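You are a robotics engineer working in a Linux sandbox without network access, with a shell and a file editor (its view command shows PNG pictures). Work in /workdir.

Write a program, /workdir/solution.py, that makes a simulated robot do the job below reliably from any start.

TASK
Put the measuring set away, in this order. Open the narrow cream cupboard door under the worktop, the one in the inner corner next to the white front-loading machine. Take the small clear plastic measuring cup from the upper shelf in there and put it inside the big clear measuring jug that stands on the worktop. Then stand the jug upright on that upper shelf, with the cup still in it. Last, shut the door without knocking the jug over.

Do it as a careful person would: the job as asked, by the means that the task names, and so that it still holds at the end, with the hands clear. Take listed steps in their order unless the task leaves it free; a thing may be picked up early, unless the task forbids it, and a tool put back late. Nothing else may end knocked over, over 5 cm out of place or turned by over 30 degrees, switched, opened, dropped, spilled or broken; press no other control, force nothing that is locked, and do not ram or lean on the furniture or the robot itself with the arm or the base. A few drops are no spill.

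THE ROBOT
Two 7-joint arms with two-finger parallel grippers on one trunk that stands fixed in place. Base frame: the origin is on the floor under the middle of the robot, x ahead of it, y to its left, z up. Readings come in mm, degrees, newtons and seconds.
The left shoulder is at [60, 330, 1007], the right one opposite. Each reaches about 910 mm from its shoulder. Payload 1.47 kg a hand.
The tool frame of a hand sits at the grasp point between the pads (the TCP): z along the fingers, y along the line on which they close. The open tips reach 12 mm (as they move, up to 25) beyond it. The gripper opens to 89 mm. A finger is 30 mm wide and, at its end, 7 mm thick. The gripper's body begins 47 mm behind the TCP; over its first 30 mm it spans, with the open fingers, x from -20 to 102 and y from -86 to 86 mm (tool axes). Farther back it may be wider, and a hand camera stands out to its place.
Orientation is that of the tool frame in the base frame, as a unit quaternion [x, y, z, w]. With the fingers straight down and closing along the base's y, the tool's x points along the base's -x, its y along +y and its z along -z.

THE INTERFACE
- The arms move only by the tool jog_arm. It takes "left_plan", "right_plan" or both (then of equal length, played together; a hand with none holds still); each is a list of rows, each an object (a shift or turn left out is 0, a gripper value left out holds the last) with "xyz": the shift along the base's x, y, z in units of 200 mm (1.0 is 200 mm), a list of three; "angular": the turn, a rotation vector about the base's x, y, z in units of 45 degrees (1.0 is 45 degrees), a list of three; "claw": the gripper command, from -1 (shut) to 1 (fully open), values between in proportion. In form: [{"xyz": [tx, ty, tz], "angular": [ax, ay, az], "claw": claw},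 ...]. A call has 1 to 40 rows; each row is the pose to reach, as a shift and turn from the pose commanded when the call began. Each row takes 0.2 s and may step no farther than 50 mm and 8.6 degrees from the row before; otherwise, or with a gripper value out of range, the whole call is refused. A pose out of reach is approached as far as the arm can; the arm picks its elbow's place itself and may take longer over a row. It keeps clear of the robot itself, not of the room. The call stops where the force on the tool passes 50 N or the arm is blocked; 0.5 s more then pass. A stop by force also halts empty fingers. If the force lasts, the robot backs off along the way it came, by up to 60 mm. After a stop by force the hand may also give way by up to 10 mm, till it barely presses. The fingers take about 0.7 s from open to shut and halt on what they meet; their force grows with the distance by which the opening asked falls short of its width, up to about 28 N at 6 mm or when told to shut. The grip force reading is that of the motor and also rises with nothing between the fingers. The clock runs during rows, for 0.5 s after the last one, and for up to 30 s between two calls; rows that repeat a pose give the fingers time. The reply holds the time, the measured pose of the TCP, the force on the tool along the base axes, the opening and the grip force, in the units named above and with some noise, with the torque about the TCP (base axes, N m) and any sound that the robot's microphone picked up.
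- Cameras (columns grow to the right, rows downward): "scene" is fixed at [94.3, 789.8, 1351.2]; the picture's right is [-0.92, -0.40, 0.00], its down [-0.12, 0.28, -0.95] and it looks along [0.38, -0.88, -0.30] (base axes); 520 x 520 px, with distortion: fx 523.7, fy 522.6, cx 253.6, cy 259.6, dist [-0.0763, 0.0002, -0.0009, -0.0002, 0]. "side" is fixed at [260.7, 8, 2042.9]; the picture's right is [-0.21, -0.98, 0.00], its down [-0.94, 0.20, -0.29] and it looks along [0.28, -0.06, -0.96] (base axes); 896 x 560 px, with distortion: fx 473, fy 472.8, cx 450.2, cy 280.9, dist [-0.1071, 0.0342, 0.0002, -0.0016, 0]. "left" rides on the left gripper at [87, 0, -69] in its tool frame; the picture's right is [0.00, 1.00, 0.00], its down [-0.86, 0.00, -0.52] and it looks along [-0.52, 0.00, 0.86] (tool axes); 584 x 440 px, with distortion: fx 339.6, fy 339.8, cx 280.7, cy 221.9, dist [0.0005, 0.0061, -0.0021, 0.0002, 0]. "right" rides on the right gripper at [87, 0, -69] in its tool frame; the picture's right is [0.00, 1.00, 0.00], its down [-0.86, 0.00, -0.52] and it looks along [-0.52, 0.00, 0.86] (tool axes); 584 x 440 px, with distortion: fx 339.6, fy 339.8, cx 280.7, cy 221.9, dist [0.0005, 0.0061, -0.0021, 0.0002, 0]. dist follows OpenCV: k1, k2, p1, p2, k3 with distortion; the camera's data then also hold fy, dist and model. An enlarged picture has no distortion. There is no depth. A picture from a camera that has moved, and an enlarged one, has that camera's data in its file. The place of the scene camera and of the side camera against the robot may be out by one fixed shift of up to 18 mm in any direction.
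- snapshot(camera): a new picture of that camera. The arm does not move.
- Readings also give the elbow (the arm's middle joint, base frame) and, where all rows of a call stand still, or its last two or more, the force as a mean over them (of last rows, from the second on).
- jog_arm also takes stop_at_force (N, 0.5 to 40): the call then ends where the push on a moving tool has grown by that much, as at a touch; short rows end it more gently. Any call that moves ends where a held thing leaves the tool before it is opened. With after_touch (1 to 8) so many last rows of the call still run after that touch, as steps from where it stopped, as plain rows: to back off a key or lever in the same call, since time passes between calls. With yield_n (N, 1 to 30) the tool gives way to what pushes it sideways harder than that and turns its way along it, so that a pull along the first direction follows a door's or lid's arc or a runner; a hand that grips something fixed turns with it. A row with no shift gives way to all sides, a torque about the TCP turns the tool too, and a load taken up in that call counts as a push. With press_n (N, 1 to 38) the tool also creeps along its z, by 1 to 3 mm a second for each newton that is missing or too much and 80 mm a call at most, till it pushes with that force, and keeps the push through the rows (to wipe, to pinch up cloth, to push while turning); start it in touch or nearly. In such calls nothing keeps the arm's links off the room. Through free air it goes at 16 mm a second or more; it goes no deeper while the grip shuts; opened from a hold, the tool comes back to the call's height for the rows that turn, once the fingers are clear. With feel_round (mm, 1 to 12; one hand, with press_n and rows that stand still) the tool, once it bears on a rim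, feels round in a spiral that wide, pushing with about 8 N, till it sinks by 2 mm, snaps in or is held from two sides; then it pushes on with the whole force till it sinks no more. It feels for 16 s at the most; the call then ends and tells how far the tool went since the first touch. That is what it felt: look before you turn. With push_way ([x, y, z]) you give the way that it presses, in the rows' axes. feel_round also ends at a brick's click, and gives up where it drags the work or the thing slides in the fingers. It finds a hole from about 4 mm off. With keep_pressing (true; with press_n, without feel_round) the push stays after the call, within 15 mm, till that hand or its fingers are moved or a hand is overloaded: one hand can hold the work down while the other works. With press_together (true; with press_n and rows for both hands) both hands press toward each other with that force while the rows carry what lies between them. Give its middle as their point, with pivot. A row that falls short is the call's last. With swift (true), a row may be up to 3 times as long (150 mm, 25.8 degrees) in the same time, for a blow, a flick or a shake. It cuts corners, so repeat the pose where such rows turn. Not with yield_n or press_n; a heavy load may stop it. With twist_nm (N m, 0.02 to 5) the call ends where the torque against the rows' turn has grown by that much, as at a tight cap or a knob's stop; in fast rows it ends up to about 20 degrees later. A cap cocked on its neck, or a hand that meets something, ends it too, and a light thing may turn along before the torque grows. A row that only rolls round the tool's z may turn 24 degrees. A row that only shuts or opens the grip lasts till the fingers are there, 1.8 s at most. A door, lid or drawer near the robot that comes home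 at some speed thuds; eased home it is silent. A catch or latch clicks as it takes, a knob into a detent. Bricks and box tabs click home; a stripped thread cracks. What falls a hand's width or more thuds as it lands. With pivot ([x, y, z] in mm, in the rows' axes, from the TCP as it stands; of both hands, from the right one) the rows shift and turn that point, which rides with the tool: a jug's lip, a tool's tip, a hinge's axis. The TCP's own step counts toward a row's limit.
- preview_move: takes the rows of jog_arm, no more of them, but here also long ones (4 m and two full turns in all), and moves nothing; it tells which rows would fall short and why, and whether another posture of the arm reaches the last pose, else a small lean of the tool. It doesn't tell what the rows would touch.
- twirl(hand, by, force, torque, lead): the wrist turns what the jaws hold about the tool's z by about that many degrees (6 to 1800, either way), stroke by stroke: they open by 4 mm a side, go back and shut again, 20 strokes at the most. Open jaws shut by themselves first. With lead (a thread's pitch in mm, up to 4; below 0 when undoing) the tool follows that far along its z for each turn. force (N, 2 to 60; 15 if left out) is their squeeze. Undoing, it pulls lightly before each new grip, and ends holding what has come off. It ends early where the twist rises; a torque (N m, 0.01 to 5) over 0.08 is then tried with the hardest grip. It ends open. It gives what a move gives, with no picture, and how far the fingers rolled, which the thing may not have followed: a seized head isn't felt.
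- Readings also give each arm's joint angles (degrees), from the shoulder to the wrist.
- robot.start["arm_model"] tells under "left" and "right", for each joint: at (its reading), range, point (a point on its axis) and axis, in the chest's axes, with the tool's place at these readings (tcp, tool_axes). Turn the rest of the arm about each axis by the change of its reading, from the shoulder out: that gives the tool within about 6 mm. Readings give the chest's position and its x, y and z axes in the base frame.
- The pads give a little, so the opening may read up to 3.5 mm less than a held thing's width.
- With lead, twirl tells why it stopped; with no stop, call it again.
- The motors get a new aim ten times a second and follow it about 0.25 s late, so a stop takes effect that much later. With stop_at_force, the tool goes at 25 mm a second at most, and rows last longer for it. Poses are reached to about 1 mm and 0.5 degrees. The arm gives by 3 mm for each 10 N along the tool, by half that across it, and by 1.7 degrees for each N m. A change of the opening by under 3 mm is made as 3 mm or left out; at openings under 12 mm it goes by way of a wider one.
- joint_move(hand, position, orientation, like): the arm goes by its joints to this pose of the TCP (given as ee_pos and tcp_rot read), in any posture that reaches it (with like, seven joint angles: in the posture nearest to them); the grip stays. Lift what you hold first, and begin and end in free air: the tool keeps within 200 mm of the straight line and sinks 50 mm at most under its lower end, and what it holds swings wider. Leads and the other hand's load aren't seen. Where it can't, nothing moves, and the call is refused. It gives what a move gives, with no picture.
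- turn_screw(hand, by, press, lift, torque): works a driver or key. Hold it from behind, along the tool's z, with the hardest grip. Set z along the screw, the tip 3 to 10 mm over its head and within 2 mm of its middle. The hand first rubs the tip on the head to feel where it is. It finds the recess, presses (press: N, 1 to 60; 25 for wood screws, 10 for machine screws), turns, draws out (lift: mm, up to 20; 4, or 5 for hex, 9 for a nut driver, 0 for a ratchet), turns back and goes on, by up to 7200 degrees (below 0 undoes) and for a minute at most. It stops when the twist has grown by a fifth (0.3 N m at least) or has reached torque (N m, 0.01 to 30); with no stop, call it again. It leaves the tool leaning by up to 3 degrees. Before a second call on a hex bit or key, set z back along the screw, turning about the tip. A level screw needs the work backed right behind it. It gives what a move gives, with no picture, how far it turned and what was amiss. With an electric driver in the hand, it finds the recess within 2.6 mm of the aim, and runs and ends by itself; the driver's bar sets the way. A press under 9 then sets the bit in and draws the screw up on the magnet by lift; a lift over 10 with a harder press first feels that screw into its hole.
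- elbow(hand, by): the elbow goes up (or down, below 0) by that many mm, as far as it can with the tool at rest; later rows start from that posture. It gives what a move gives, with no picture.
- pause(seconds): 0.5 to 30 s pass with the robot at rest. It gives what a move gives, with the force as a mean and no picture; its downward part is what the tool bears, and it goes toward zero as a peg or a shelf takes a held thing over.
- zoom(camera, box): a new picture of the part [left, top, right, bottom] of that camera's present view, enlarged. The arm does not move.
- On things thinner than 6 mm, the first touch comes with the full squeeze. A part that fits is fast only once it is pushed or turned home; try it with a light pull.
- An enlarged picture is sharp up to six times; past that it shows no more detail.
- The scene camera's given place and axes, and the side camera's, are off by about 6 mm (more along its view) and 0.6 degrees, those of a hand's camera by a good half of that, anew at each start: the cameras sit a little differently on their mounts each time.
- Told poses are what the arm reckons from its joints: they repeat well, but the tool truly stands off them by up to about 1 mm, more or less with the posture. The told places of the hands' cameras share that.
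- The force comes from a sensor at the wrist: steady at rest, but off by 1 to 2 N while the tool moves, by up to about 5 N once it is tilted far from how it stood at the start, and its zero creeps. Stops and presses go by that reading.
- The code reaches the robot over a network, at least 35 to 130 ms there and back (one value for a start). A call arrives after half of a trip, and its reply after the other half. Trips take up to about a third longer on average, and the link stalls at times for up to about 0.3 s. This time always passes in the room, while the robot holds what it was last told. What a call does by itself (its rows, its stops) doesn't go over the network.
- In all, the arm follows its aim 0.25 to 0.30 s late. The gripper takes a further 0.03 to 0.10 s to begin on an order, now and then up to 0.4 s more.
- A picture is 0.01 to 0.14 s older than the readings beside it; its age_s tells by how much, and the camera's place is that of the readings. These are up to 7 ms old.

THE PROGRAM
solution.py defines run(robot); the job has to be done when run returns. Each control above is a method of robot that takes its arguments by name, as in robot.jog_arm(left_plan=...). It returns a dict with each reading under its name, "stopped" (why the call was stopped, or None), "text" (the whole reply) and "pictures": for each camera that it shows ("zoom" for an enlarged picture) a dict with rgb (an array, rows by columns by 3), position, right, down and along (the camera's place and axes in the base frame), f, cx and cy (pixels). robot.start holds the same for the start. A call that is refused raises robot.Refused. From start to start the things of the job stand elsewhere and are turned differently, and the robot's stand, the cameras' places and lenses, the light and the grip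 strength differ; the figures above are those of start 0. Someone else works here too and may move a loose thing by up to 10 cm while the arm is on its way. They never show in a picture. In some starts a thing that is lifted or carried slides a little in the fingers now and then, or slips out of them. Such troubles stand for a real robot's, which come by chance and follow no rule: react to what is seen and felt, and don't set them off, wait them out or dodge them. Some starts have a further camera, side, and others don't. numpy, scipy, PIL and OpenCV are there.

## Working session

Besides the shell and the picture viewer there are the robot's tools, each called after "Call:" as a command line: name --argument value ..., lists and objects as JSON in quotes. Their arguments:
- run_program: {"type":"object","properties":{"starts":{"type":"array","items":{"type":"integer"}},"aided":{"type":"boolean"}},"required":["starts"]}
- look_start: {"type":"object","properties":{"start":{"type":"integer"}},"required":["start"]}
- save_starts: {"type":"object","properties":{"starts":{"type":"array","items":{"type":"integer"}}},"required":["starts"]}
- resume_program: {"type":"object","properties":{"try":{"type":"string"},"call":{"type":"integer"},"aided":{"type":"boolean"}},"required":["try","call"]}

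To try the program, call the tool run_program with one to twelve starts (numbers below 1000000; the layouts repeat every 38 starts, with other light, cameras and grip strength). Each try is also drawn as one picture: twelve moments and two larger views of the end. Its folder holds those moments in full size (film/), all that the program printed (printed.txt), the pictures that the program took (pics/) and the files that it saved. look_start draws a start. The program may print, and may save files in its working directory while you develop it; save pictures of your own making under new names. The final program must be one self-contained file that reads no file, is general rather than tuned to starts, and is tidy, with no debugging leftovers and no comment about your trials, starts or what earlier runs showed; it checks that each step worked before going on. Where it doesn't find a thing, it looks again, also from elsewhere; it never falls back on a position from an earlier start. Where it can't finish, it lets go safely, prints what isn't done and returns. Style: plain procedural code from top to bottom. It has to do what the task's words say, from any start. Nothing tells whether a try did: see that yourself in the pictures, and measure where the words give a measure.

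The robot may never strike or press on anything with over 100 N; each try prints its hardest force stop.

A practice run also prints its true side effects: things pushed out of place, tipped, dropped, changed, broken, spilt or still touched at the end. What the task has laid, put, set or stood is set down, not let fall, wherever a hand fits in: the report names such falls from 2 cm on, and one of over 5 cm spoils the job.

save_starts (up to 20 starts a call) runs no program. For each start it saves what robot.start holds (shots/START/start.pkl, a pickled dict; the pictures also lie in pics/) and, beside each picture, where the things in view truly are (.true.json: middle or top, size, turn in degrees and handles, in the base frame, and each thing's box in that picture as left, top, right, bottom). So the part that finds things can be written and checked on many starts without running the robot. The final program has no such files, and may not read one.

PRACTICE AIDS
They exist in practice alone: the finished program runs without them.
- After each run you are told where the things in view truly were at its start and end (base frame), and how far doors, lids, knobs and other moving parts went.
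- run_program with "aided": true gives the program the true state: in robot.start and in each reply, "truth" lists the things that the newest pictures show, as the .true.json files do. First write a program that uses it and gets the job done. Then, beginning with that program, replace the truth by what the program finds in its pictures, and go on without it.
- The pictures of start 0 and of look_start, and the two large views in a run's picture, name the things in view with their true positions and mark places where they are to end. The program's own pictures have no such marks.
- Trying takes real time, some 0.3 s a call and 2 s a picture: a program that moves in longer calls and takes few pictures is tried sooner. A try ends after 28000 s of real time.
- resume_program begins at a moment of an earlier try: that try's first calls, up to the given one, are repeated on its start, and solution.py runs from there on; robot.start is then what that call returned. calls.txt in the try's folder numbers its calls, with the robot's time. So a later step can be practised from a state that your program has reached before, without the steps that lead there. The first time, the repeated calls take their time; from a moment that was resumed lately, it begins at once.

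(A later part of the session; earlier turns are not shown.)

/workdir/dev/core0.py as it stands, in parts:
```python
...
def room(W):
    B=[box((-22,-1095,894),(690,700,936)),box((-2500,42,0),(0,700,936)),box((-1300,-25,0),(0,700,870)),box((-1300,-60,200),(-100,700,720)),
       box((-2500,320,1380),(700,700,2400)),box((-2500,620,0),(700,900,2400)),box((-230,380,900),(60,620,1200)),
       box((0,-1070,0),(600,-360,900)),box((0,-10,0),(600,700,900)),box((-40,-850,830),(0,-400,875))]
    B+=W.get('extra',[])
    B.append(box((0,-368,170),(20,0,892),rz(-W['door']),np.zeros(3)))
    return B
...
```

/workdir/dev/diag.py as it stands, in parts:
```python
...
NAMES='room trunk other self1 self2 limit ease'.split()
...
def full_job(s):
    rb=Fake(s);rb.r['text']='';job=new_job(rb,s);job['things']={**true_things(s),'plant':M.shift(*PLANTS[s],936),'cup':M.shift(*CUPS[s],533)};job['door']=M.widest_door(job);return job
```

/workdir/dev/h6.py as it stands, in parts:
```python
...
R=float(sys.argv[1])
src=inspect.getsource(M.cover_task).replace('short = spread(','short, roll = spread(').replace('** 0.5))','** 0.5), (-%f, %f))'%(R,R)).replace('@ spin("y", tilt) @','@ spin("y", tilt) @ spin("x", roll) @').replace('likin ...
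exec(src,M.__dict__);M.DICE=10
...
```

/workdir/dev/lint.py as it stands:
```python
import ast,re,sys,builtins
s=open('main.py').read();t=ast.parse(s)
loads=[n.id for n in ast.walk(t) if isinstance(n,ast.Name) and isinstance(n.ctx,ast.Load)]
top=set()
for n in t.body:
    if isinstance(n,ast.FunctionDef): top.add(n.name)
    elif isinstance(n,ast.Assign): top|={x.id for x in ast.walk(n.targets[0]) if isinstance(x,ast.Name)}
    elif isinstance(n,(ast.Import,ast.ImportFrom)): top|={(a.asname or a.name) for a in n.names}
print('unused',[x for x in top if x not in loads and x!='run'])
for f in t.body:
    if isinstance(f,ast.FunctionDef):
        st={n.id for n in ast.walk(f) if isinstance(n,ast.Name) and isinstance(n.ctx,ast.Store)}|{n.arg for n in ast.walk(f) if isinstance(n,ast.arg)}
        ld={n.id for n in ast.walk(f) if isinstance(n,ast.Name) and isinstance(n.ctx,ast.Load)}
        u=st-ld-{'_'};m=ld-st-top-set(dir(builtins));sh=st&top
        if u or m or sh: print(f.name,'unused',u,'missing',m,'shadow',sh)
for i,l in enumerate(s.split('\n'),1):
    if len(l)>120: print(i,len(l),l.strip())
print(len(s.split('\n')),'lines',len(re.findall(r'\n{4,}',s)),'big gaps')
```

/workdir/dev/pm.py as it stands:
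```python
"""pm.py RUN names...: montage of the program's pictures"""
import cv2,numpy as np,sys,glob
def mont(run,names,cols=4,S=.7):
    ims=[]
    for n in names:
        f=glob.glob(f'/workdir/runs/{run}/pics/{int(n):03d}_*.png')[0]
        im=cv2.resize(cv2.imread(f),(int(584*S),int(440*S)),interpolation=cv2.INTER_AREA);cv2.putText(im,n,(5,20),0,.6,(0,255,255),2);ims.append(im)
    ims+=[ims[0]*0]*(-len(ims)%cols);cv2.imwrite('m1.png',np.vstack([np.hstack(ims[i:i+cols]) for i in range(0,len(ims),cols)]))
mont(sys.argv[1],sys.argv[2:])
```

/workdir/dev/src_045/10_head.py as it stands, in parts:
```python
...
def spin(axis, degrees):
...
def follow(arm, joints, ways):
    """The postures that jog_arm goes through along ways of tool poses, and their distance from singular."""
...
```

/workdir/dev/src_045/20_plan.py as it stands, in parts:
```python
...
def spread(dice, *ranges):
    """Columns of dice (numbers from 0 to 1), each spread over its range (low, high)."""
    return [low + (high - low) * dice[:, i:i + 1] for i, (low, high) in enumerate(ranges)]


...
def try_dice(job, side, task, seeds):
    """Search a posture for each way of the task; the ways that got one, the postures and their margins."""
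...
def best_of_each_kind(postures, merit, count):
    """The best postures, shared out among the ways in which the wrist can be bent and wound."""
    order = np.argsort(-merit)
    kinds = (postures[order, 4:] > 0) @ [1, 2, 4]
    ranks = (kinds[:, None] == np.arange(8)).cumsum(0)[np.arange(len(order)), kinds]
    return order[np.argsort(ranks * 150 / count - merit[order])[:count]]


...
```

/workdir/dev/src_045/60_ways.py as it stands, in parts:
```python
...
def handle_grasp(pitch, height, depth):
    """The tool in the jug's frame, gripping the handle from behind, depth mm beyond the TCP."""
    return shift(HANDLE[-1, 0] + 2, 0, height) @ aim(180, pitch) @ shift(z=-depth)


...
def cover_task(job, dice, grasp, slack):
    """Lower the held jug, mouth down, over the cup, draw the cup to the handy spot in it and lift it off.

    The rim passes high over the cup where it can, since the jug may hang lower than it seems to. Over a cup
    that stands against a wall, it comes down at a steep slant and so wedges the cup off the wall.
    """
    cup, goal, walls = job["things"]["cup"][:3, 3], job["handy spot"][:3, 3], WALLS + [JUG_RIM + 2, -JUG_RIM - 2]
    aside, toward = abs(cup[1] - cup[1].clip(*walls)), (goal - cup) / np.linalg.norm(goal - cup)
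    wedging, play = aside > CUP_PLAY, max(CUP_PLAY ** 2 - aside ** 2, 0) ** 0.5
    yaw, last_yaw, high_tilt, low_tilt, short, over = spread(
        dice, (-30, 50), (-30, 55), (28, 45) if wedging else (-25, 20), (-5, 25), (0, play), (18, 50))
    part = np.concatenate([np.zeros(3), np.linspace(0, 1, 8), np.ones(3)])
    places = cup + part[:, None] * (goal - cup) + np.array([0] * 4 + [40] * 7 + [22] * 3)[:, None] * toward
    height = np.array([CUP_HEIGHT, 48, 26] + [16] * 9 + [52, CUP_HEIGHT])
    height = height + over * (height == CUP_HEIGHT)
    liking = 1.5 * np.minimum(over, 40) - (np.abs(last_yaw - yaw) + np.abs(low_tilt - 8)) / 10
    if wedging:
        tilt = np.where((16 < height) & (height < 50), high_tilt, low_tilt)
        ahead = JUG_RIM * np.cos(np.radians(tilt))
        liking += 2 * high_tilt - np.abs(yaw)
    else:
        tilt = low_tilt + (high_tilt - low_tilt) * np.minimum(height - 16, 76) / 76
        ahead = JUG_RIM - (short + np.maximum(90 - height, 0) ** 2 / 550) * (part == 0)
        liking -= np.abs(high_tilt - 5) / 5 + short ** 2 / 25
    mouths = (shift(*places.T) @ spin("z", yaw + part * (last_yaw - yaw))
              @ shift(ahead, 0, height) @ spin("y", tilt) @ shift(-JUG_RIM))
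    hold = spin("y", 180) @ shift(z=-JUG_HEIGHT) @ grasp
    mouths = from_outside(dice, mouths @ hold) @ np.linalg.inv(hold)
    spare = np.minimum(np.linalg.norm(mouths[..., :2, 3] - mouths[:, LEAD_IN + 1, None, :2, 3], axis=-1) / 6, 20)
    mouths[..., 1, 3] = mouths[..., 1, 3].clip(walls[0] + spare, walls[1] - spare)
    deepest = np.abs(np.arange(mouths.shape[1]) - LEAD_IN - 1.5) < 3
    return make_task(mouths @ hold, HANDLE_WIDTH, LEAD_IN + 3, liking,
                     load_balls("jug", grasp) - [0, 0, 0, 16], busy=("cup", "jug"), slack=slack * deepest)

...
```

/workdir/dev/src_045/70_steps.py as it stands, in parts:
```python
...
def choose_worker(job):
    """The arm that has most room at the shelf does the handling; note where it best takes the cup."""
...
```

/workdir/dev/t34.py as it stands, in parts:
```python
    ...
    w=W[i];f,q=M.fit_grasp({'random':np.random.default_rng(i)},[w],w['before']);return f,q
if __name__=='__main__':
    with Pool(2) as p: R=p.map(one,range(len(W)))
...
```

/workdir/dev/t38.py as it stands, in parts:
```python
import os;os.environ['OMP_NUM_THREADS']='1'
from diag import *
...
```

Call:
run_program --starts '[150,151,152,153,154,155,156,157,158,159,160,161]'

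```text
start 150: the program ran to its end; ended at 549 s after 212 calls; force stops 0; side effects: none; picture: runs/046_start150/film.png
truly, at the start (base frame, mm): corner cupboard door middle [675.0, -120.0, 530.0], turned to 0.0 degrees (shut 0.0, open 72.0); measuring jug middle [746.0, -149.0, 1008.0], turned -110.0 degrees
truly, at the end (base frame, mm): corner cupboard door middle [675.0, -120.0, 530.0], turned to -0.0 degrees (shut 0.0, open 72.0); egg water measure middle [831.0, -269.0, 575.0], turned 77.0 degrees; measuring jug middle [815.0, -259.0, 605.0], turned 148.0 degrees; top corner cupboard shelf top [893.0, -338.0, 533.0], turned -135.0 degrees
truly, parts that move: corner cupboard door turns from 0 (shut) to 72 (open) degrees: 0 at the start, 0 to 70.5 on the way, -0 at the end; tumble dryer programme dial turns from 0 (shut) to 300 (open) degrees: -0 at the start, -0 to -0 on the way, -0 at the end; tumble dryer power button slides from 0 (shut) to 2 (open) mm: -0 at the start, -0 to -0 on the way, -0 at the end; tumble dryer start button slides from 0 (shut) to 2 (open) mm: -0 at the start, -0 to -0 on the way, -0 at the end; tumble dryer door turns from 0 (shut) to 100 (open) degrees: 0 at the start, 0 to 0 on the way, 0 at the end; dishwasher door turns from 0 (shut) to 88 (open) degrees: -0 at the start, -0 to -0 on the way, -0 at the end

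start 151: the program ran to its end; ended at 386 s after 161 calls; force stops 0; side effects: none; picture: runs/046_start151/film.png
truly, at the start (base frame, mm): corner cupboard door middle [604.0, -120.0, 530.0], turned to 0.0 degrees (shut 0.0, open 72.0); measuring jug middle [678.0, -333.0, 1008.0], turned -9.0 degrees
truly, at the end (base frame, mm): corner cupboard door middle [604.0, -120.0, 530.0], turned to -0.0 degrees (shut 0.0, open 72.0); egg water measure middle [766.0, -304.0, 575.0], turned -94.0 degrees; measuring jug middle [756.0, -296.0, 605.0], turned 136.0 degrees; top corner cupboard shelf top [823.0, -338.0, 533.0], turned -135.0 degrees
truly, parts that move: corner cupboard door turns from 0 (shut) to 72 (open) degrees: 0 at the start, 0 to 69.8 on the way, -0 at the end; tumble dryer power button slides from 0 (shut) to 2 (open) mm: -0 at the start, -0 to -0 on the way, -0 at the end; tumble dryer start button slides from 0 (shut) to 2 (open) mm: -0 at the start, -0 to -0 on the way, -0 at the end; tumble dryer programme dial turns from 0 (shut) to 300 (open) degrees: -0 at the start, -0 to -0 on the way, -0 at the end; dishwasher door turns from 0 (shut) to 88 (open) degrees: -0 at the start, -0 to -0 on the way, -0 at the end; tumble dryer door turns from 0 (shut) to 100 (open) degrees: 0 at the start, 0 to 0 on the way, 0 at the end

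start 152: the program ran to its end; ended at 463 s after 199 calls; force stops 0; side effects: none; picture: runs/046_start152/film.png
truly, at the start (base frame, mm): corner cupboard door middle [604.0, -120.0, 530.0], turned to 0.0 degrees (shut 0.0, open 72.0); measuring jug middle [779.0, -139.0, 1008.0], turned 95.0 degrees; potted thyme middle [558.0, -431.0, 1046.0], turned -135.0 degrees
truly, at the end (base frame, mm): corner cupboard door middle [604.0, -120.0, 530.0], turned to -0.0 degrees (shut 0.0, open 72.0); egg water measure middle [740.0, -245.0, 575.0], turned 10.0 degrees; measuring jug middle [724.0, -238.0, 605.0], turned 145.0 degrees; top corner cupboard shelf top [823.0, -337.0, 533.0], turned -135.0 degrees
truly, parts that move: corner cupboard door turns from 0 (shut) to 72 (open) degrees: 0 at the start, 0 to 70.2 on the way, -0 at the end; tumble dryer start button slides from 0 (shut) to 2 (open) mm: -0 at the start, -0 to -0 on the way, -0 at the end; tumble dryer power button slides from 0 (shut) to 2 (open) mm: -0 at the start, -0 to -0 on the way, -0 at the end; tumble dryer programme dial turns from 0 (shut) to 300 (open) degrees: -0 at the start, -0 to -0 on the way, -0 at the end; tumble dryer door turns from 0 (shut) to 100 (open) degrees: 0 at the start, 0 to 0 on the way, 0 at the end

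start 153: the program ran to its end; ended at 407 s after 183 calls; force stops 0; side effects: none; picture: runs/046_start153/film.png
truly, at the start (base frame, mm): corner cupboard door middle [604.0, -190.0, 530.0], turned to 0.0 degrees (shut 0.0, open 72.0); measuring jug middle [652.0, -425.0, 1008.0], turned 160.0 degrees
truly, at the end (base frame, mm): corner cupboard door middle [604.0, -190.0, 530.0], turned to -0.0 degrees (shut 0.0, open 72.0); egg water measure middle [735.0, -323.0, 575.0], turned -139.0 degrees; measuring jug middle [721.0, -311.0, 605.0], turned 136.0 degrees; top corner cupboard shelf top [823.0, -408.0, 533.0], turned -135.0 degrees
truly, parts that move: corner cupboard door turns from 0 (shut) to 72 (open) degrees: 0 at the start, 0 to 69.5 on the way, -0 at the end; tumble dryer start button slides from 0 (shut) to 2 (open) mm: -0 at the start, -0 to -0 on the way, -0 at the end; tumble dryer power button slides from 0 (shut) to 2 (open) mm: -0 at the start, -0 to -0 on the way, -0 at the end; tumble dryer programme dial turns from 0 (shut) to 300 (open) degrees: -0 at the start, -0 to -0 on the way, -0 at the end; tumble dryer door turns from 0 (shut) to 100 (open) degrees: 0 at the start, 0 to 0 on the way, 0 at the end; dishwasher door turns from 0 (shut) to 88 (open) degrees: -0 at the start, -0 to -0 on the way, -0 at the end

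start 154: the program ran to its end; ended at 451 s after 175 calls; force stops 0; side effects: none; picture: runs/046_start154/film.png
truly, at the start (base frame, mm): corner cupboard door middle [816.0, -190.0, 530.0], turned to 0.0 degrees (shut 0.0, open 72.0); measuring jug middle [626.0, -443.0, 1008.0], turned 145.0 degrees
truly, at the end (base frame, mm): corner cupboard door middle [816.0, -190.0, 530.0], turned to -0.0 degrees (shut 0.0, open 72.0); egg water measure middle [945.0, -335.0, 575.0], turned -176.0 degrees; measuring jug middle [930.0, -330.0, 605.0], turned 159.0 degrees; top corner cupboard shelf top [1035.0, -408.0, 533.0], turned -135.0 degrees
truly, parts that move: corner cupboard door turns from 0 (shut) to 72 (open) degrees: 0 at the start, 0 to 69.1 on the way, -0 at the end; tumble dryer start button slides from 0 (shut) to 2 (open) mm: -0 at the start, -0 to -0 on the way, -0 at the end; tumble dryer power button slides from 0 (shut) to 2 (open) mm: -0 at the start, -0 to -0 on the way, -0 at the end; tumble dryer programme dial turns from 0 (shut) to 300 (open) degrees: -0 at the start, -0 to -0 on the way, -0 at the end; tumble dryer door turns from 0 (shut) to 100 (open) degrees: 0 at the start, 0 to 0 on the way, 0 at the end; dishwasher door turns from 0 (shut) to 88 (open) degrees: -0 at the start, -0 to -0 on the way, -0 at the end

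start 155: the program ran to its end; ended at 460 s after 202 calls; force stops 0; side effects: none; picture: runs/046_start155/film.png
truly, at the start (base frame, mm): corner cupboard door middle [604.0, -190.0, 530.0], turned to 0.0 degrees (shut 0.0, open 72.0); measuring jug middle [755.0, -468.0, 1008.0], turned -127.0 degrees
truly, at the end (base frame, mm): corner cupboard door middle [604.0, -190.0, 530.0], turned to -0.0 degrees (shut 0.0, open 72.0); egg water measure middle [740.0, -327.0, 575.0], turned -50.0 degrees; measuring jug middle [724.0, -319.0, 605.0], turned 157.0 degrees; top corner cupboard shelf top [823.0, -408.0, 533.0], turned -135.0 degrees
truly, parts that move: corner cupboard door turns from 0 (shut) to 72 (open) degrees: 0 at the start, 0 to 69.4 on the way, -0 at the end; tumble dryer power button slides from 0 (shut) to 2 (open) mm: -0 at the start, -0 to -0 on the way, -0 at the end; tumble dryer start button slides from 0 (shut) to 2 (open) mm: -0 at the start, -0 to -0 on the way, -0 at the end; tumble dryer programme dial turns from 0 (shut) to 300 (open) degrees: -0 at the start, -0 to -0 on the way, -0 at the end; tumble dryer door turns from 0 (shut) to 100 (open) degrees: 0 at the start, 0 to 0 on the way, 0 at the end; dishwasher door turns from 0 (shut) to 88 (open) degrees: -0 at the start, -0 to -0 on the way, -0 at the end; kettle switch turns from 0 (shut) to 14 (open) degrees: 0 at the start, 0 to 0 on the way, 0 at the end

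start 156: the program ran to its end; ended at 364 s after 154 calls; force stops 0; side effects: none; picture: runs/046_start156/film.png
truly, at the start (base frame, mm): corner cupboard door middle [604.0, -120.0, 530.0], turned to 0.0 degrees (shut 0.0, open 72.0); measuring jug middle [642.0, -237.0, 1008.0], turned -163.0 degrees
truly, at the end (base frame, mm): corner cupboard door middle [604.0, -120.0, 530.0], turned to -0.0 degrees (shut 0.0, open 72.0); egg water measure middle [742.0, -230.0, 575.0], turned -179.0 degrees; measuring jug middle [722.0, -224.0, 605.0], turned 161.0 degrees; top corner cupboard shelf top [823.0, -337.0, 533.0], turned -135.0 degrees
truly, parts that move: corner cupboard door turns from 0 (shut) to 72 (open) degrees: 0 at the start, 0 to 70.2 on the way, -0 at the end; tumble dryer start button slides from 0 (shut) to 2 (open) mm: -0 at the start, -0 to -0 on the way, -0 at the end; tumble dryer power button slides from 0 (shut) to 2 (open) mm: -0 at the start, -0 to -0 on the way, -0 at the end; tumble dryer programme dial turns from 0 (shut) to 300 (open) degrees: -0 at the start, -0 to -0 on the way, -0 at the end; washing machine start button slides from 0 (shut) to 2 (open) mm: -0 at the start, -0 to -0 on the way, -0 at the end; tumble dryer door turns from 0 (shut) to 100 (open) degrees: 0 at the start, 0 to 0 on the way, 0 at the end

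start 157: the program ran to its end; ended at 528 s after 229 calls; force stops 0; side effects: none; picture: runs/046_start157/film.png
truly, at the start (base frame, mm): corner cupboard door middle [604.0, -120.0, 530.0], turned to 0.0 degrees (shut 0.0, open 72.0); measuring jug middle [824.0, -247.0, 1008.0], turned 59.0 degrees
truly, at the end (base frame, mm): corner cupboard door middle [604.0, -120.0, 530.0], turned to -0.0 degrees (shut 0.0, open 72.0); egg water measure middle [750.0, -283.0, 575.0], turned -127.0 degrees; measuring jug middle [736.0, -272.0, 605.0], turned 132.0 degrees
truly, parts that move: corner cupboard door turns from 0 (shut) to 72 (open) degrees: 0 at the start, 0 to 69.4 on the way, -0 at the end; tumble dryer power button slides from 0 (shut) to 2 (open) mm: -0 at the start, -0 to -0 on the way, -0 at the end; tumble dryer start button slides from 0 (shut) to 2 (open) mm: -0 at the start, -0 to -0 on the way, -0 at the end; tumble dryer programme dial turns from 0 (shut) to 300 (open) degrees: -0 at the start, -0 to -0 on the way, -0 at the end; tumble dryer door turns from 0 (shut) to 100 (open) degrees: 0 at the start, 0 to 0 on the way, 0 at the end; dishwasher door turns from 0 (shut) to 88 (open) degrees: -0 at the start, -0 to -0 on the way, -0 at the end

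start 158: the program ran to its end; ended at 603 s after 253 calls; force stops 0; side effects: none; picture: runs/046_start158/film.png
truly, at the start (base frame, mm): corner cupboard door middle [675.0, -190.0, 530.0], turned to 0.0 degrees (shut 0.0, open 72.0); measuring jug middle [742.0, -182.0, 1008.0], turned -167.0 degrees
truly, at the end (base frame, mm): corner cupboard door middle [675.0, -190.0, 530.0], turned to -0.0 degrees (shut 0.0, open 72.0); egg water measure middle [789.0, -303.0, 575.0], turned 37.0 degrees; measuring jug middle [772.0, -299.0, 605.0], turned 161.0 degrees; top corner cupboard shelf top [894.0, -408.0, 533.0], turned -135.0 degrees
truly, parts that move: corner cupboard door turns from 0 (shut) to 72 (open) degrees: 0 at the start, 0 to 69.5 on the way, -0 at the end; tumble dryer power button slides from 0 (shut) to 2 (open) mm: -0 at the start, -0 to -0 on the way, -0 at the end; tumble dryer programme dial turns from 0 (shut) to 300 (open) degrees: -0 at the start, -0 to -0 on the way, -0 at the end; tumble dryer start button slides from 0 (shut) to 2 (open) mm: -0 at the start, -0 to -0 on the way, -0 at the end; dishwasher door turns from 0 (shut) to 88 (open) degrees: -0 at the start, -0 to -0 on the way, -0 at the end; tumble dryer door turns from 0 (shut) to 100 (open) degrees: 0 at the start, 0 to 0 on the way, 0 at the end

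start 159: the program ran to its end; ended at 628 s after 282 calls; force stops 0; side effects: none; picture: runs/046_start159/film.png
truly, at the start (base frame, mm): corner cupboard door middle [604.0, -190.0, 530.0], turned to 0.0 degrees (shut 0.0, open 72.0); measuring jug middle [778.0, -97.0, 1008.0], turned 123.0 degrees
truly, at the end (base frame, mm): corner cupboard door middle [604.0, -190.0, 530.0], turned to -0.0 degrees (shut 0.0, open 72.0); egg water measure middle [714.0, -309.0, 575.0], turned -131.0 degrees; measuring jug middle [705.0, -296.0, 605.0], turned 133.0 degrees
truly, parts that move: corner cupboard door turns from 0 (shut) to 72 (open) degrees: 0 at the start, 0 to 69.9 on the way, -0 at the end; tumble dryer start button slides from 0 (shut) to 2 (open) mm: -0 at the start, -0 to -0 on the way, -0 at the end; tumble dryer power button slides from 0 (shut) to 2 (open) mm: -0 at the start, -0 to -0 on the way, -0 at the end; tumble dryer programme dial turns from 0 (shut) to 300 (open) degrees: -0 at the start, -0 to -0 on the way, -0 at the end; tumble dryer door turns from 0 (shut) to 100 (open) degrees: 0 at the start, 0 to 0 on the way, 0 at the end; dishwasher door turns from 0 (shut) to 88 (open) degrees: -0 at the start, -0 to -0 on the way, -0 at the end

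start 160: the program ran to its end; ended at 575 s after 259 calls; force stops 0; side effects: none; picture: runs/046_start160/film.png
truly, at the start (base frame, mm): corner cupboard door middle [604.0, -120.0, 530.0], turned to 0.0 degrees (shut 0.0, open 72.0); measuring jug middle [710.0, -168.0, 1008.0], turned 178.0 degrees; potted thyme middle [577.0, -450.0, 1046.0], turned -135.0 degrees
truly, at the end (base frame, mm): corner cupboard door middle [604.0, -120.0, 530.0], turned to -0.0 degrees (shut 0.0, open 72.0); egg water measure middle [748.0, -271.0, 575.0], turned 101.0 degrees; measuring jug middle [733.0, -259.0, 605.0], turned 143.0 degrees; top corner cupboard shelf top [823.0, -337.0, 533.0], turned -135.0 degrees
truly, parts that move: corner cupboard door turns from 0 (shut) to 72 (open) degrees: 0 at the start, 0 to 69.6 on the way, -0 at the end; tumble dryer start button slides from 0 (shut) to 2 (open) mm: -0 at the start, -0 to -0 on the way, -0 at the end; tumble dryer power button slides from 0 (shut) to 2 (open) mm: -0 at the start, -0 to -0 on the way, -0 at the end; tumble dryer programme dial turns from 0 (shut) to 300 (open) degrees: -0 at the start, -0 to -0 on the way, -0 at the end; tumble dryer door turns from 0 (shut) to 100 (open) degrees: 0 at the start, 0 to 0 on the way, 0 at the end; dishwasher door turns from 0 (shut) to 88 (open) degrees: -0 at the start, -0 to -0 on the way, -0 at the end

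start 161: the program ran to its end; ended at 152 s after 51 calls; force stops 0; side effects: none; picture: runs/046_start161/film.png
truly, at the start (base frame, mm): corner cupboard door middle [746.0, 22.0, 530.0], turned to 0.0 degrees (shut 0.0, open 72.0); measuring jug middle [674.0, -141.0, 1008.0], turned -172.0 degrees
truly, at the end (base frame, mm): corner cupboard door middle [702.0, 229.0, 530.0], turned to 70.6 degrees (shut 0.0, open 72.0); egg water measure middle [901.0, -307.0, 571.0], turned -47.0 degrees; measuring jug middle [674.0, -141.0, 1008.0], turned -172.0 degrees; top corner cupboard shelf top [964.0, -196.0, 533.0], turned -135.0 degrees; tumble dryer start button middle [803.0, 232.0, 762.0], slid to -0.0 (shut 0.0, open 2.0); tumble dryer power button middle [761.0, 274.0, 762.0], slid to -0.0 (shut 0.0, open 2.0)
truly, parts that move: corner cupboard door turns from 0 (shut) to 72 (open) degrees: 0 at the start, 0 to 70.6 on the way, 70.6 at the end; tumble dryer start button slides from 0 (shut) to 2 (open) mm: -0 at the start, -0 to -0 on the way, -0 at the end; tumble dryer power button slides from 0 (shut) to 2 (open) mm: -0 at the start, -0 to -0 on the way, -0 at the end; tumble dryer programme dial turns from 0 (shut) to 300 (open) degrees: -0 at the start, -0 to -0 on the way, -0 at the end; washing machine start button slides from 0 (shut) to 2 (open) mm: -0 at the start, -0 to -0 on the way, -0 at the end; tumble dryer door turns from 0 (shut) to 100 (open) degrees: 0 at the start, 0 to 0 on the way, 0 at the end
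Not done: put the cup into the jug; stand the jug on the shelf; shut the door
```

```bash
cd /workdir/dev; cat o3.txt; ls ../runs/046_start161/pics/*.png | xargs -n1 basename | tr '\n' ' '; python3 pm.py 046_start161 $(ls ../runs/046_start161/pics/*.png | xargs -n1 basename | tail -8 | cut -c1-3)
```

```text
[  90. -240.  533.]
(-15, 44, 16) 300 right 11 room=11@10 trunk=93@19 other=136@0 self1=337@0 self2=176@17 limit=21@10 ease=12@10 ball 28 p [175.0, -287.0, 659.0] z [0.96, -0.01, -0.28] [48, 107, -69, 41, -6, 48, -69]
(-15, 44, 16) 312 right 6 room=6@10 trunk=150@20 other=178@20 self1=348@20 self2=158@0 limit=48@10 ease=8@10 ball 29 p [183.0, -289.0, 653.0] z [0.97, 0.01, -0.25] [37, 98, -31, 37, -57, 56, -54]
(-15, 44, 16) 324 right -1 room=-1@10 trunk=78@17 other=144@0 self1=348@0 self2=171@17 limit=9@10 ease=-1@10 ball 29 p [190.0, -290.0, 647.0] z [0.98, 0.02, -0.21] [44, 111, -72, 35, -9, 49, -64]
(-15, 44, 16) 336 right -9 room=-9@10 trunk=149@10 other=202@20 self1=337@20 self2=152@0 limit=42@10 ease=-2@10 ball 29 p [198.0, -292.0, 646.0] z [0.98, 0.03, -0.21] [29, 100, -15, 31, -79, 61, -51]
(-15, 44, 16) 349 right -9 room=-9@8 trunk=97@17 other=165@0 self1=348@0 self2=162@17 limit=29@10 ease=-7@10 ball 39 p [197.0, -293.0, 642.0] z [0.98, 0.04, -0.19] [36, 104, -40, 30, -53, 55, -53]
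(-22, 38, 18) 300 right 16 room=16@8 trunk=147@20 other=145@0 self1=350@20 self2=161@0 limit=54@10 ease=18@10 ball 39 p [166.0, -286.0, 654.0] z [0.95, -0.01, -0.32] [42, 96, -40, 42, -42, 52, -58]
(-22, 38, 18) 312 right 9 room=9@8 trunk=73@0 other=98@0 self1=330@0 self2=172@17 limit=23@10 ease=15@10 ball 39 p [172.0, -288.0, 648.0] z [0.96, -0.0, -0.29] [48, 106, -66, 43, -10, 46, -67]
(-22, 38, 18) 324 right 3 room=3@10 trunk=108@20 other=140@0 self1=355@2 self2=161@0 limit=27@8 ease=4@10 ball 29 p [182.0, -287.0, 648.0] z [0.96, -0.0, -0.29] [42, 103, -54, 37, -26, 50, -62]
(-22, 38, 18) 336 right -7 room=-6@10 trunk=82@20 other=132@0 self1=351@1 self2=170@0 limit=16@8 ease=-7@10 ball 29 p [193.0, -288.0, 648.0] z [0.96, -0.0, -0.29] [41, 107, -64, 33, -14, 49, -67]
(-22, 38, 18) 349 right -7 room=-7@10 trunk=143@10 other=170@0 self1=350@20 self2=157@0 limit=33@10 ease=-6@10 ball 29 p [194.0, -288.0, 648.0] z [0.96, -0.0, -0.29] [-146, -101, 145, 30, -50, 55, -59]
(-28, 36, 19) 300 right 19 room=20@10 trunk=116@20 other=148@20 self1=343@20 self2=176@7 limit=41@8 ease=19@10 ball 28 p [153.0, -283.0, 652.0] z [0.92, -0.04, -0.39] [48, 99, -54, 44, -17, 48, -68]
(-28, 36, 19) 312 right 13 room=14@10 trunk=143@20 other=152@20 self1=344@20 self2=176@7 limit=52@8 ease=13@10 ball 29 p [164.0, -283.0, 653.0] z [0.92, -0.04, -0.4] [42, 97, -44, 41, -31, 50, -65]
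(-28, 36, 19) 324 right 4 room=4@10 trunk=141@20 other=150@20 self1=342@20 self2=176@10 limit=46@10 ease=4@10 ball 29 p [177.0, -283.0, 653.0] z [0.92, -0.04, -0.39] [40, 99, -45, 36, -30, 51, -66]
(-28, 36, 19) 336 right -5 room=-5@10 trunk=135@17 other=157@20 self1=352@5 self2=174@20 limit=35@10 ease=-3@10 ball 27 p [187.0, -284.0, 652.0] z [0.92, -0.03, -0.39] [40, 102, -54, 34, -18, 50, -70]
(-28, 36, 19) 349 right -11 room=-11@10 trunk=152@20 other=173@20 self1=342@20 self2=167@0 limit=52@10 ease=-2@10 ball 30 p [193.0, -285.0, 652.0] z [0.92, -0.02, -0.39] [32, 97, -25, 33, -54, 54, -62]
000_left.png 000_right.png 000_scene.png 000_side.png 006_left.png 007_left.png 008_zoom.png 012_left.png 038_left.png 039_zoom.png 054_right.png 055_zoom.png 060_right.png 061_zoom.png 066_right.png 067_zoom.png 
```

View /workdir/dev/m1.png

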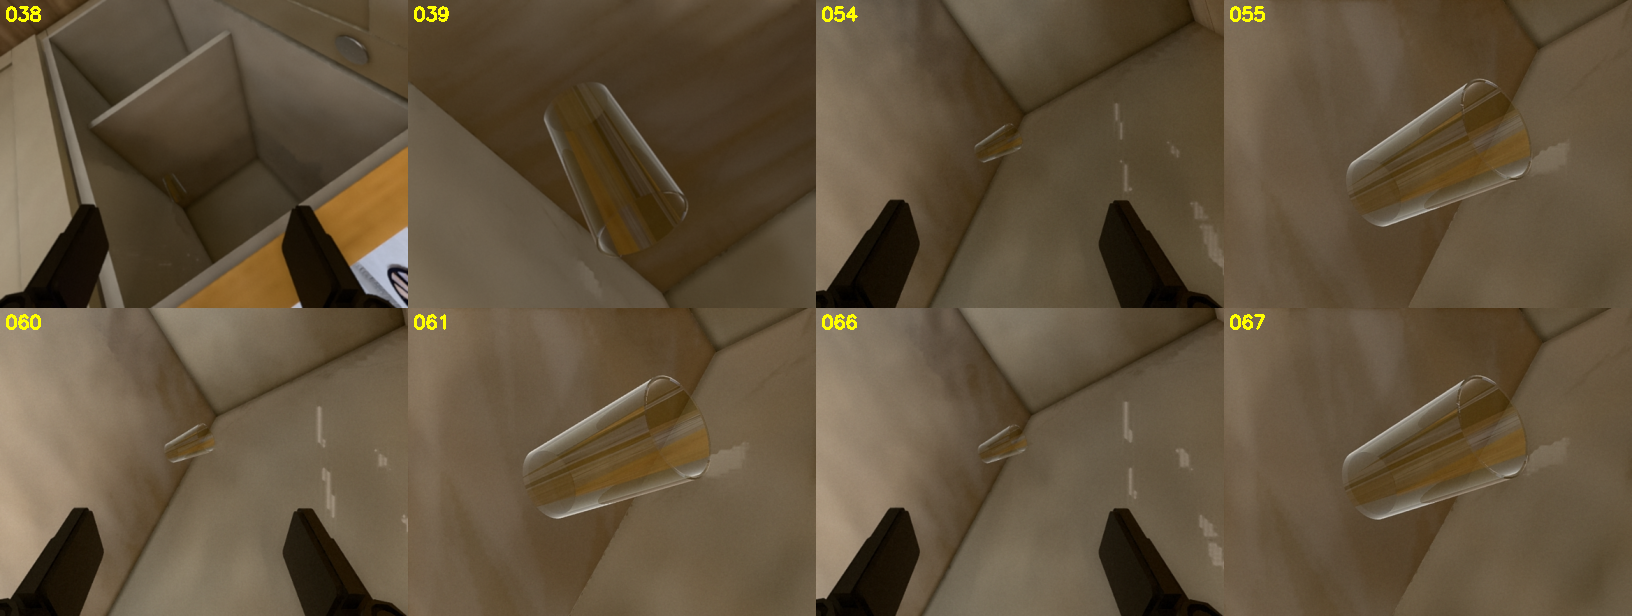

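```bash
cd /workdir/dev; cat > t39.py <<'EOF'
import os;os.environ['OMP_NUM_THREADS']='1'
from diag import *
import diag,sys
np.set_printoptions(precision=0,suppress=True,linewidth=200)
MS=inspect.getsource(M.margins);CS=inspect.getsource(M.cover_task);PS=diag.src
def variant(ease=.08,play=0,roll=0):
    exec(MS.replace('0.08)',f'{ease})'),M.__dict__);exec(PS.replace('0.08)',f'{ease})'),M.__dict__)
    c=CS.replace('** 2 / 550',f'** 2 / {5476/(9.96+play)}')
    if roll: c=c.replace('short, over = spread(','short, over, roll = spread(').replace('(18, 50))',f'(18, 50), (-{roll},{roll}))').replace('@ spin("y", tilt) @','@ spin("y", tilt) @ spin("x", roll) @')
    exec(c,M.__dict__);M.DICE=11
def polish(job,h,g,gens=45):
    R=job['random'];d=R.random((2000,M.DICE));s=R.uniform(*job['arms'][h]['range'],(2000,7));pool=None
    for k in range(gens):
        t=M.cover_task(job,d,g,0);kept,j,b,room=M.try_dice(job,h,t,s);new=(d[kept],j,b,room,t['ways'][kept])
        pool=new if pool is None else tuple(np.concatenate(p) for p in zip(pool,new))
        o=M.best_of_each_kind(pool[1],2*pool[3],30) if k<12 else np.argsort(-pool[3])[:20];pool=tuple(p[o] for p in pool)
        i=R.integers(len(o),size=(3,200));F=R.uniform(0,1,(200,1));st=10**R.uniform(-2,-.7,(200,1))
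        d=(pool[0][i[0]]+F*(pool[0][i[1]]-pool[0][i[2]])+R.normal(size=(200,M.DICE))*st).clip(0,1);s=pool[1][i[0]]+R.normal(size=(200,7))*100*st
    k=np.argmax(pool[3]);post,e=M.follow(job['arms'][h],pool[2][k],pool[4][k:k+1]);p,room=M.parts(job,h,post,e,t['gap'],t['load'],t['door'],t['busy'])
    return f"{pool[3][k]:.1f} "+' '.join(f'{NAMES[j]}={p[j,0].min():.0f}@{p[j,0].argmin()}' for j in (0,5,6))+f" balls {[(int(b),int(room[0].min(0)[b]),int(room[0,:,b].argmin())) for b in np.argsort(room[0].min(0))[:4]]} p {pool[4][k,10,:3,3]} q {post[0,10]} dice {(pool[0][k]*100).astype(int)}"
if __name__=='__main__':
  s=int(sys.argv[1]);job=full_job(s);job['random']=np.random.default_rng(s);job['sure']={};M.choose_worker(job);h=job['worker']
  for a in sys.argv[2:]:
    hold,kw=eval(a);variant(**kw);t=time.time();print(s,a,polish(job,h,M.handle_grasp(*hold)),round(time.time()-t),flush=True)
EOF
(timeout 570 python3 t39.py 9 "(-15,44,16),{}" "(-15,44,16),dict(ease=.04)" "(-15,44,16),dict(play=6)" "(-15,44,16),dict(roll=15)" "(-15,44,16),dict(ease=.04,play=6)" "(-6,55,10),{}" > o1.txt 2>&1 &  timeout 570 python3 t39.py 9 "(-22,38,18),{}" "(-22,38,18),dict(ease=.04)" "(-22,38,18),dict(ease=.04,play=6)" "(-25,44,16),{}" "(-15,38,16),{}" "(-15,44,20),{}" > o2.txt 2>&1; wait); cat o1.txt o2.txt
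```

```text
9 (-15,44,16),{} -7.5 room=-8@10 limit=13@10 ease=-7@10 balls [(29, -7, 10), (39, -6, 8), (31, -6, 8), (30, -4, 9)] p [ 197. -292.  642.] q [-141. -108.  124.   31.  -33.   52.  -57.] dice [ 40  49  30   3 100  27  78  95  99   0  97] 4
9 (-15,44,16),dict(ease=.04) -7.1 room=-7@10 limit=14@10 ease=3@10 balls [(29, -7, 10), (39, -6, 8), (31, -5, 10), (30, -4, 10)] p [ 197. -292.  642.] q [-143. -107.  130.   29.  -40.   54.  -56.] dice [ 40  43  22   2  98  40  62 100  97  21  91] 4
9 (-15,44,16),dict(play=6) -3.6 room=-4@10 limit=43@10 ease=-3@10 balls [(29, -3, 10), (39, -3, 8), (30, -3, 10), (19, -1, 10)] p [ 193. -291.  647.] q [ 30. 100. -13.  31. -80.  62. -51.] dice [39 46 25  8 99 80 25  0 38 65 57] 4
9 (-15,44,16),dict(roll=15) -7.8 room=-8@10 limit=24@10 ease=-7@10 balls [(29, -7, 10), (31, -7, 10), (39, -6, 8), (30, -6, 10)] p [ 196. -289.  640.] q [-146. -104.  145.   30.  -60.   56.  -58.] dice [ 44  54  21   1 100  81  30  89  48  54  47] 4
9 (-15,44,16),dict(ease=.04,play=6) -1.3 room=-1@10 limit=-0@8 ease=-1@9 balls [(29, 0, 10), (28, 0, 10), (31, 3, 8), (39, 3, 8)] p [ 193. -289.  646.] q [ 38. 114. -78.  23.  -5.  55. -66.] dice [ 38  44  21   6 100  67  99   5  97   3  96] 4
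9 (-6,55,10),{} -20.8 room=-21@10 limit=13@10 ease=-12@10 balls [(29, -20, 10), (31, -20, 8), (39, -19, 8), (37, -18, 6)] p [ 212. -295.  644.] q [ 37. 110. -58.  29. -37.  52. -54.] dice [ 42  44  38  21 100  53  65  20  70  52  63] 4
9 (-22,38,18),{} -7.1 room=-7@10 limit=12@8 ease=-7@10 balls [(29, -7, 10), (28, -4, 10), (30, -1, 10), (27, 1, 10)] p [ 193. -288.  648.] q [-139. -107.  117.   33.  -15.   50.  -67.] dice [ 37  47  15   0 100  93  15   0  54  76  58] 4
9 (-22,38,18),dict(ease=.04) -5.4 room=-5@10 limit=35@17 ease=-1@10 balls [(29, -5, 10), (30, -4, 10), (27, 0, 10), (56, 1, 0)] p [ 193. -287.  648.] q [ 32. 102. -29.  26. -56.  58. -59.] dice [ 37  40  17   0 100  97  80  15  85  73  73] 4
9 (-22,38,18),dict(ease=.04,play=6) 0.7 room=1@10 limit=41@10 ease=3@10 balls [(29, 0, 10), (30, 1, 10), (19, 2, 10), (27, 4, 10)] p [ 187. -287.  648.] q [ 30. 100. -17.  27. -69.  61. -57.] dice [37 44 19  0 99 22  2 75  0 58 48] 4
9 (-25,44,16),{} -13.2 room=-13@10 limit=15@10 ease=-13@10 balls [(29, -13, 10), (28, -11, 10), (27, -8, 10), (30, -6, 9)] p [ 196. -287.  642.] q [ 39. 109. -68.  29.  -6.  50. -71.] dice [ 36  40  31   0 100 100  47   0  21  71  55] 4
9 (-15,38,16),{} -5.1 room=-5@8 limit=20@10 ease=-5@10 balls [(39, -5, 8), (29, -4, 10), (31, -3, 9), (37, -1, 6)] p [ 196. -292.  647.] q [ 40. 107. -57.  33. -32.  52. -57.] dice [ 39  45  28   1 100  17  16  26 100  30 100] 4
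9 (-15,44,20),{} -4.3 room=-4@9 limit=24@10 ease=-3@10 balls [(29, -4, 9), (39, -4, 8), (31, -3, 8), (30, -1, 8)] p [ 194. -292.  645.] q [ 39. 106. -52.  33. -37.  52. -57.] dice [ 39  47  35   4 100  71  22  23  96  42  92] 4
```

```bash
cd /workdir/dev; cat > t40.py <<'EOF'
from t39 import *
def variant(P=25,tilt=-35,pull=17,low=-5,h=16,ease=.08):
    exec(MS.replace('0.08)',f'{ease})'),M.__dict__);exec(PS.replace('0.08)',f'{ease})'),M.__dict__)
    c=CS.replace('short, over = spread(','short, over, pull = spread(').replace('(0, play), (18, 50))',f'(0, max({P}**2-aside**2,0)**.5), (18, 50), (0,1))').replace('(-25, 20), (-5, 25)',f'({tilt}, 20), ({low}, 25)')
    c=c.replace('(short + np.maximum(90 - height, 0) ** 2 / 550) * (part == 0)',f'(short+pull*(play+{pull}-short)*np.array([0,.15,.65,1]+[0]*10))*(part==0)').replace('[16] * 9',f'[{h}] * 9').replace('height - 16',f'height - {h}')
    exec(c,M.__dict__);M.DICE=11
for s in map(int,sys.argv[1].split(',')):
  job=full_job(s);job['random']=np.random.default_rng(s);job['sure']={};M.choose_worker(job);h=job['worker']
  for a in sys.argv[2:]:
    hold,kw=eval(a);variant(**kw);t=time.time();print(s,a,polish(job,h,M.handle_grasp(*hold),60),flush=True)
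EOF
(timeout 570 python3 t40.py 9 "(-15,44,16),{}" "(-15,44,16),dict(P=30)" "(-15,44,16),dict(low=-8,h=21)" "(-15,42,18),{}" "(-15,42,18),dict(low=-8,h=21)" "(-10,42,18),{}" "(-20,42,18),{}" "(-15,40,19),{}" "(-15,42,18),dict(ease=.06)" "(-15,42,18),dict(low=-8,h=21,ease=.06)" > o1.txt 2>&1 &  timeout 570 python3 t40.py 19,2 "(-15,44,16),{}" "(-15,42,18),{}" "(-6,55,10),{}" "(-10,48,13),{}" > o2.txt 2>&1; wait); cat o1.txt o2.txt
```

```text
9 (-15,44,16),{} -6.2 room=-6@9 limit=10@8 ease=-5@9 balls [(29, -6, 9), (31, -6, 8), (39, -5, 8), (30, -4, 8)] p [ 193. -290.  646.] q [-140. -106.  127.   33.  -34.   51.  -58.] dice [ 39  49  32   7 100  91  94  19  31  15  58]
9 (-15,44,16),dict(P=30) -3.8 room=-4@8 limit=29@8 ease=-2@9 balls [(39, -3, 8), (29, -3, 9), (30, -3, 9), (31, -2, 8)] p [ 193. -290.  647.] q [-145. -101.  149.   32.  -61.   57.  -53.] dice [ 39  48  34   8  97  84 100  54  23  21  58]
9 (-15,44,16),dict(low=-8,h=21) -6.0 room=-6@8 limit=25@8 ease=-6@8 balls [(30, -5, 8), (29, -5, 9), (31, -4, 8), (39, -3, 8)] p [ 191. -289.  650.] q [ 36. 102. -38.  32. -53.  56. -54.] dice [ 39  53  32  14  99 100 100  71  97   7  97]
9 (-15,42,18),{} -3.5 room=-3@9 limit=29@8 ease=-3@8 balls [(29, -3, 9), (31, -3, 8), (30, -3, 8), (39, -3, 8)] p [ 191. -289.  650.] q [ 36. 101. -36.  34. -55.  55. -54.] dice [ 39  51  32   8 100  78  96  49   6  53  52]
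9 (-15,42,18),dict(low=-8,h=21) -3.8 room=-4@8 limit=27@7 ease=-3@8 balls [(39, -3, 8), (31, -3, 8), (30, -3, 8), (29, -2, 8)] p [ 189. -289.  651.] q [ 36. 101. -33.  33. -59.  57. -52.] dice [ 39  53  32  13 100  33  98  16   9  39  61]
9 (-10,42,18),{} -6.5 room=-7@8 limit=19@7 ease=-5@8 balls [(31, -6, 8), (30, -6, 8), (39, -5, 8), (29, -5, 8)] p [ 194. -290.  654.] q [-143. -103.  138.   32.  -50.   56.  -53.] dice [ 39  51  40  15  98   7 100  25  67   5  61]
9 (-20,42,18),{} -2.1 room=-2@9 limit=23@17 ease=-2@8 balls [(29, -2, 9), (30, -1, 8), (39, -1, 8), (31, -1, 8)] p [ 187. -289.  643.] q [-147.  -99.  157.   33.  -67.   58.  -53.] dice [ 39  46  27   0 100  91  99  15  34  65  50]
9 (-15,40,19),{} -2.3 room=-2@7 limit=17@7 ease=-2@9 balls [(39, -2, 7), (30, -1, 8), (29, -1, 9), (31, 0, 8)] p [ 190. -288.  653.] q [ 37. 101. -37.  33. -52.  55. -55.] dice [ 38  51  33   9  99  12 100  33  97  37 100]
9 (-15,42,18),dict(ease=.06) -3.2 room=-3@8 limit=22@8 ease=-2@8 balls [(30, -3, 8), (31, -2, 8), (29, -2, 8), (39, -1, 8)] p [ 190. -289.  648.] q [-145. -102.  148.   30.  -59.   58.  -54.] dice [39 48 34  7 99 37 99  8 35 55 55]
9 (-15,42,18),dict(low=-8,h=21,ease=.06) -3.5 room=-3@8 limit=11@7 ease=-1@9 balls [(29, -3, 8), (30, -3, 8), (31, -2, 8), (39, -1, 7)] p [ 188. -288.  651.] q [ 40. 106. -54.  32. -34.  53. -58.] dice [39 49 34 13 99  0 99  0 29 69 54]
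19 (-15,44,16),{} 3.9 room=4@8 limit=37@8 ease=4@9 balls [(30, 3, 8), (27, 4, 10), (25, 7, 9), (26, 7, 7)] p [ 243. -268.  658.] q [-153.  -98.  145.   37.  -52.   53.  -56.] dice [25 41 44 20 95 46 98  5 92  7 88]
19 (-15,42,18),{} 6.7 room=7@8 limit=8@8 ease=8@9 balls [(30, 6, 8), (27, 7, 9), (28, 8, 7), (26, 9, 9)] p [ 248. -267.  667.] q [-144. -108.  106.   41.    2.   45.  -74.] dice [24 33 46 28 85 94 94 16 79 27 88]
19 (-6,55,10),{} -3.5 room=-4@9 limit=2@7 ease=-4@9 balls [(26, -3, 9), (30, -3, 8), (27, 0, 10), (25, 0, 8)] p [ 264. -272.  667.] q [ 33. 112. -82.  36.   8.  46. -74.] dice [ 25  26  59  49 100  19 100 100  17  41  45]
19 (-10,48,13),{} 1.6 room=2@8 limit=14@8 ease=2@8 balls [(30, 1, 8), (26, 2, 9), (25, 5, 9), (27, 5, 10)] p [ 259. -270.  669.] q [ 33. 107. -71.  38.  -4.  46. -72.] dice [25 35 50 40 97 82 96 81 57  7 73]
2 (-15,44,16),{} 25.1 room=25@8 limit=34@8 ease=25@9 balls [(35, 25, 8), (37, 25, 10), (30, 25, 8), (31, 25, 8)] p [ 139. -255.  647.] q [ 27. 101. -55.  45. -68.  24. -34.] dice [54 47 37  8 99 25 98 59 52 60 57]
2 (-15,42,18),{} 27.6 room=28@9 limit=44@8 ease=28@9 balls [(30, 27, 9), (35, 27, 8), (37, 28, 7), (31, 29, 9)] p [ 138. -255.  651.] q [ 25.  97. -45.  45. -79.  28. -33.] dice [53 35 33 10 99 72 98 74 76 25 73]
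2 (-6,55,10),{} 11.6 room=12@8 limit=28@8 ease=12@9 balls [(31, 11, 8), (30, 12, 9), (35, 15, 8), (37, 16, 10)] p [ 155. -256.  650.] q [ 20. 101. -47.  37. -82.  30. -31.] dice [ 56  58  42  28 100  85 100  11  83   2  95]
2 (-10,48,13),{} 19.7 room=20@8 limit=22@8 ease=20@9 balls [(35, 19, 8), (31, 19, 8), (37, 20, 7), (30, 20, 9)] p [ 147. -256.  650.] q [-155. -102.  125.   42.  -71.   26.  -32.] dice [ 55  59  38  18 100  74 100 100  57  67  71]
```

```bash
cd /workdir && md5sum solution.py dev/main.py /tmp/main_045.py && wc -l solution.py && ls | head -80 && python dev/lint.py 2>&1 | tail -5
```

```text
46e568ed7577d357deb5f344f0640a38  solution.py
46e568ed7577d357deb5f344f0640a38  dev/main.py
46e568ed7577d357deb5f344f0640a38  /tmp/main_045.py
1771 solution.py
dev
pics
runs
shots
solution.py
start0
Traceback (most recent call last):
  File "/workdir/dev/lint.py", line 2, in <module>
    s=open('main.py').read();t=ast.parse(s)
      ~~~~^^^^^^^^^^^
FileNotFoundError: [Errno 2] No such file or directory: 'main.py'
```

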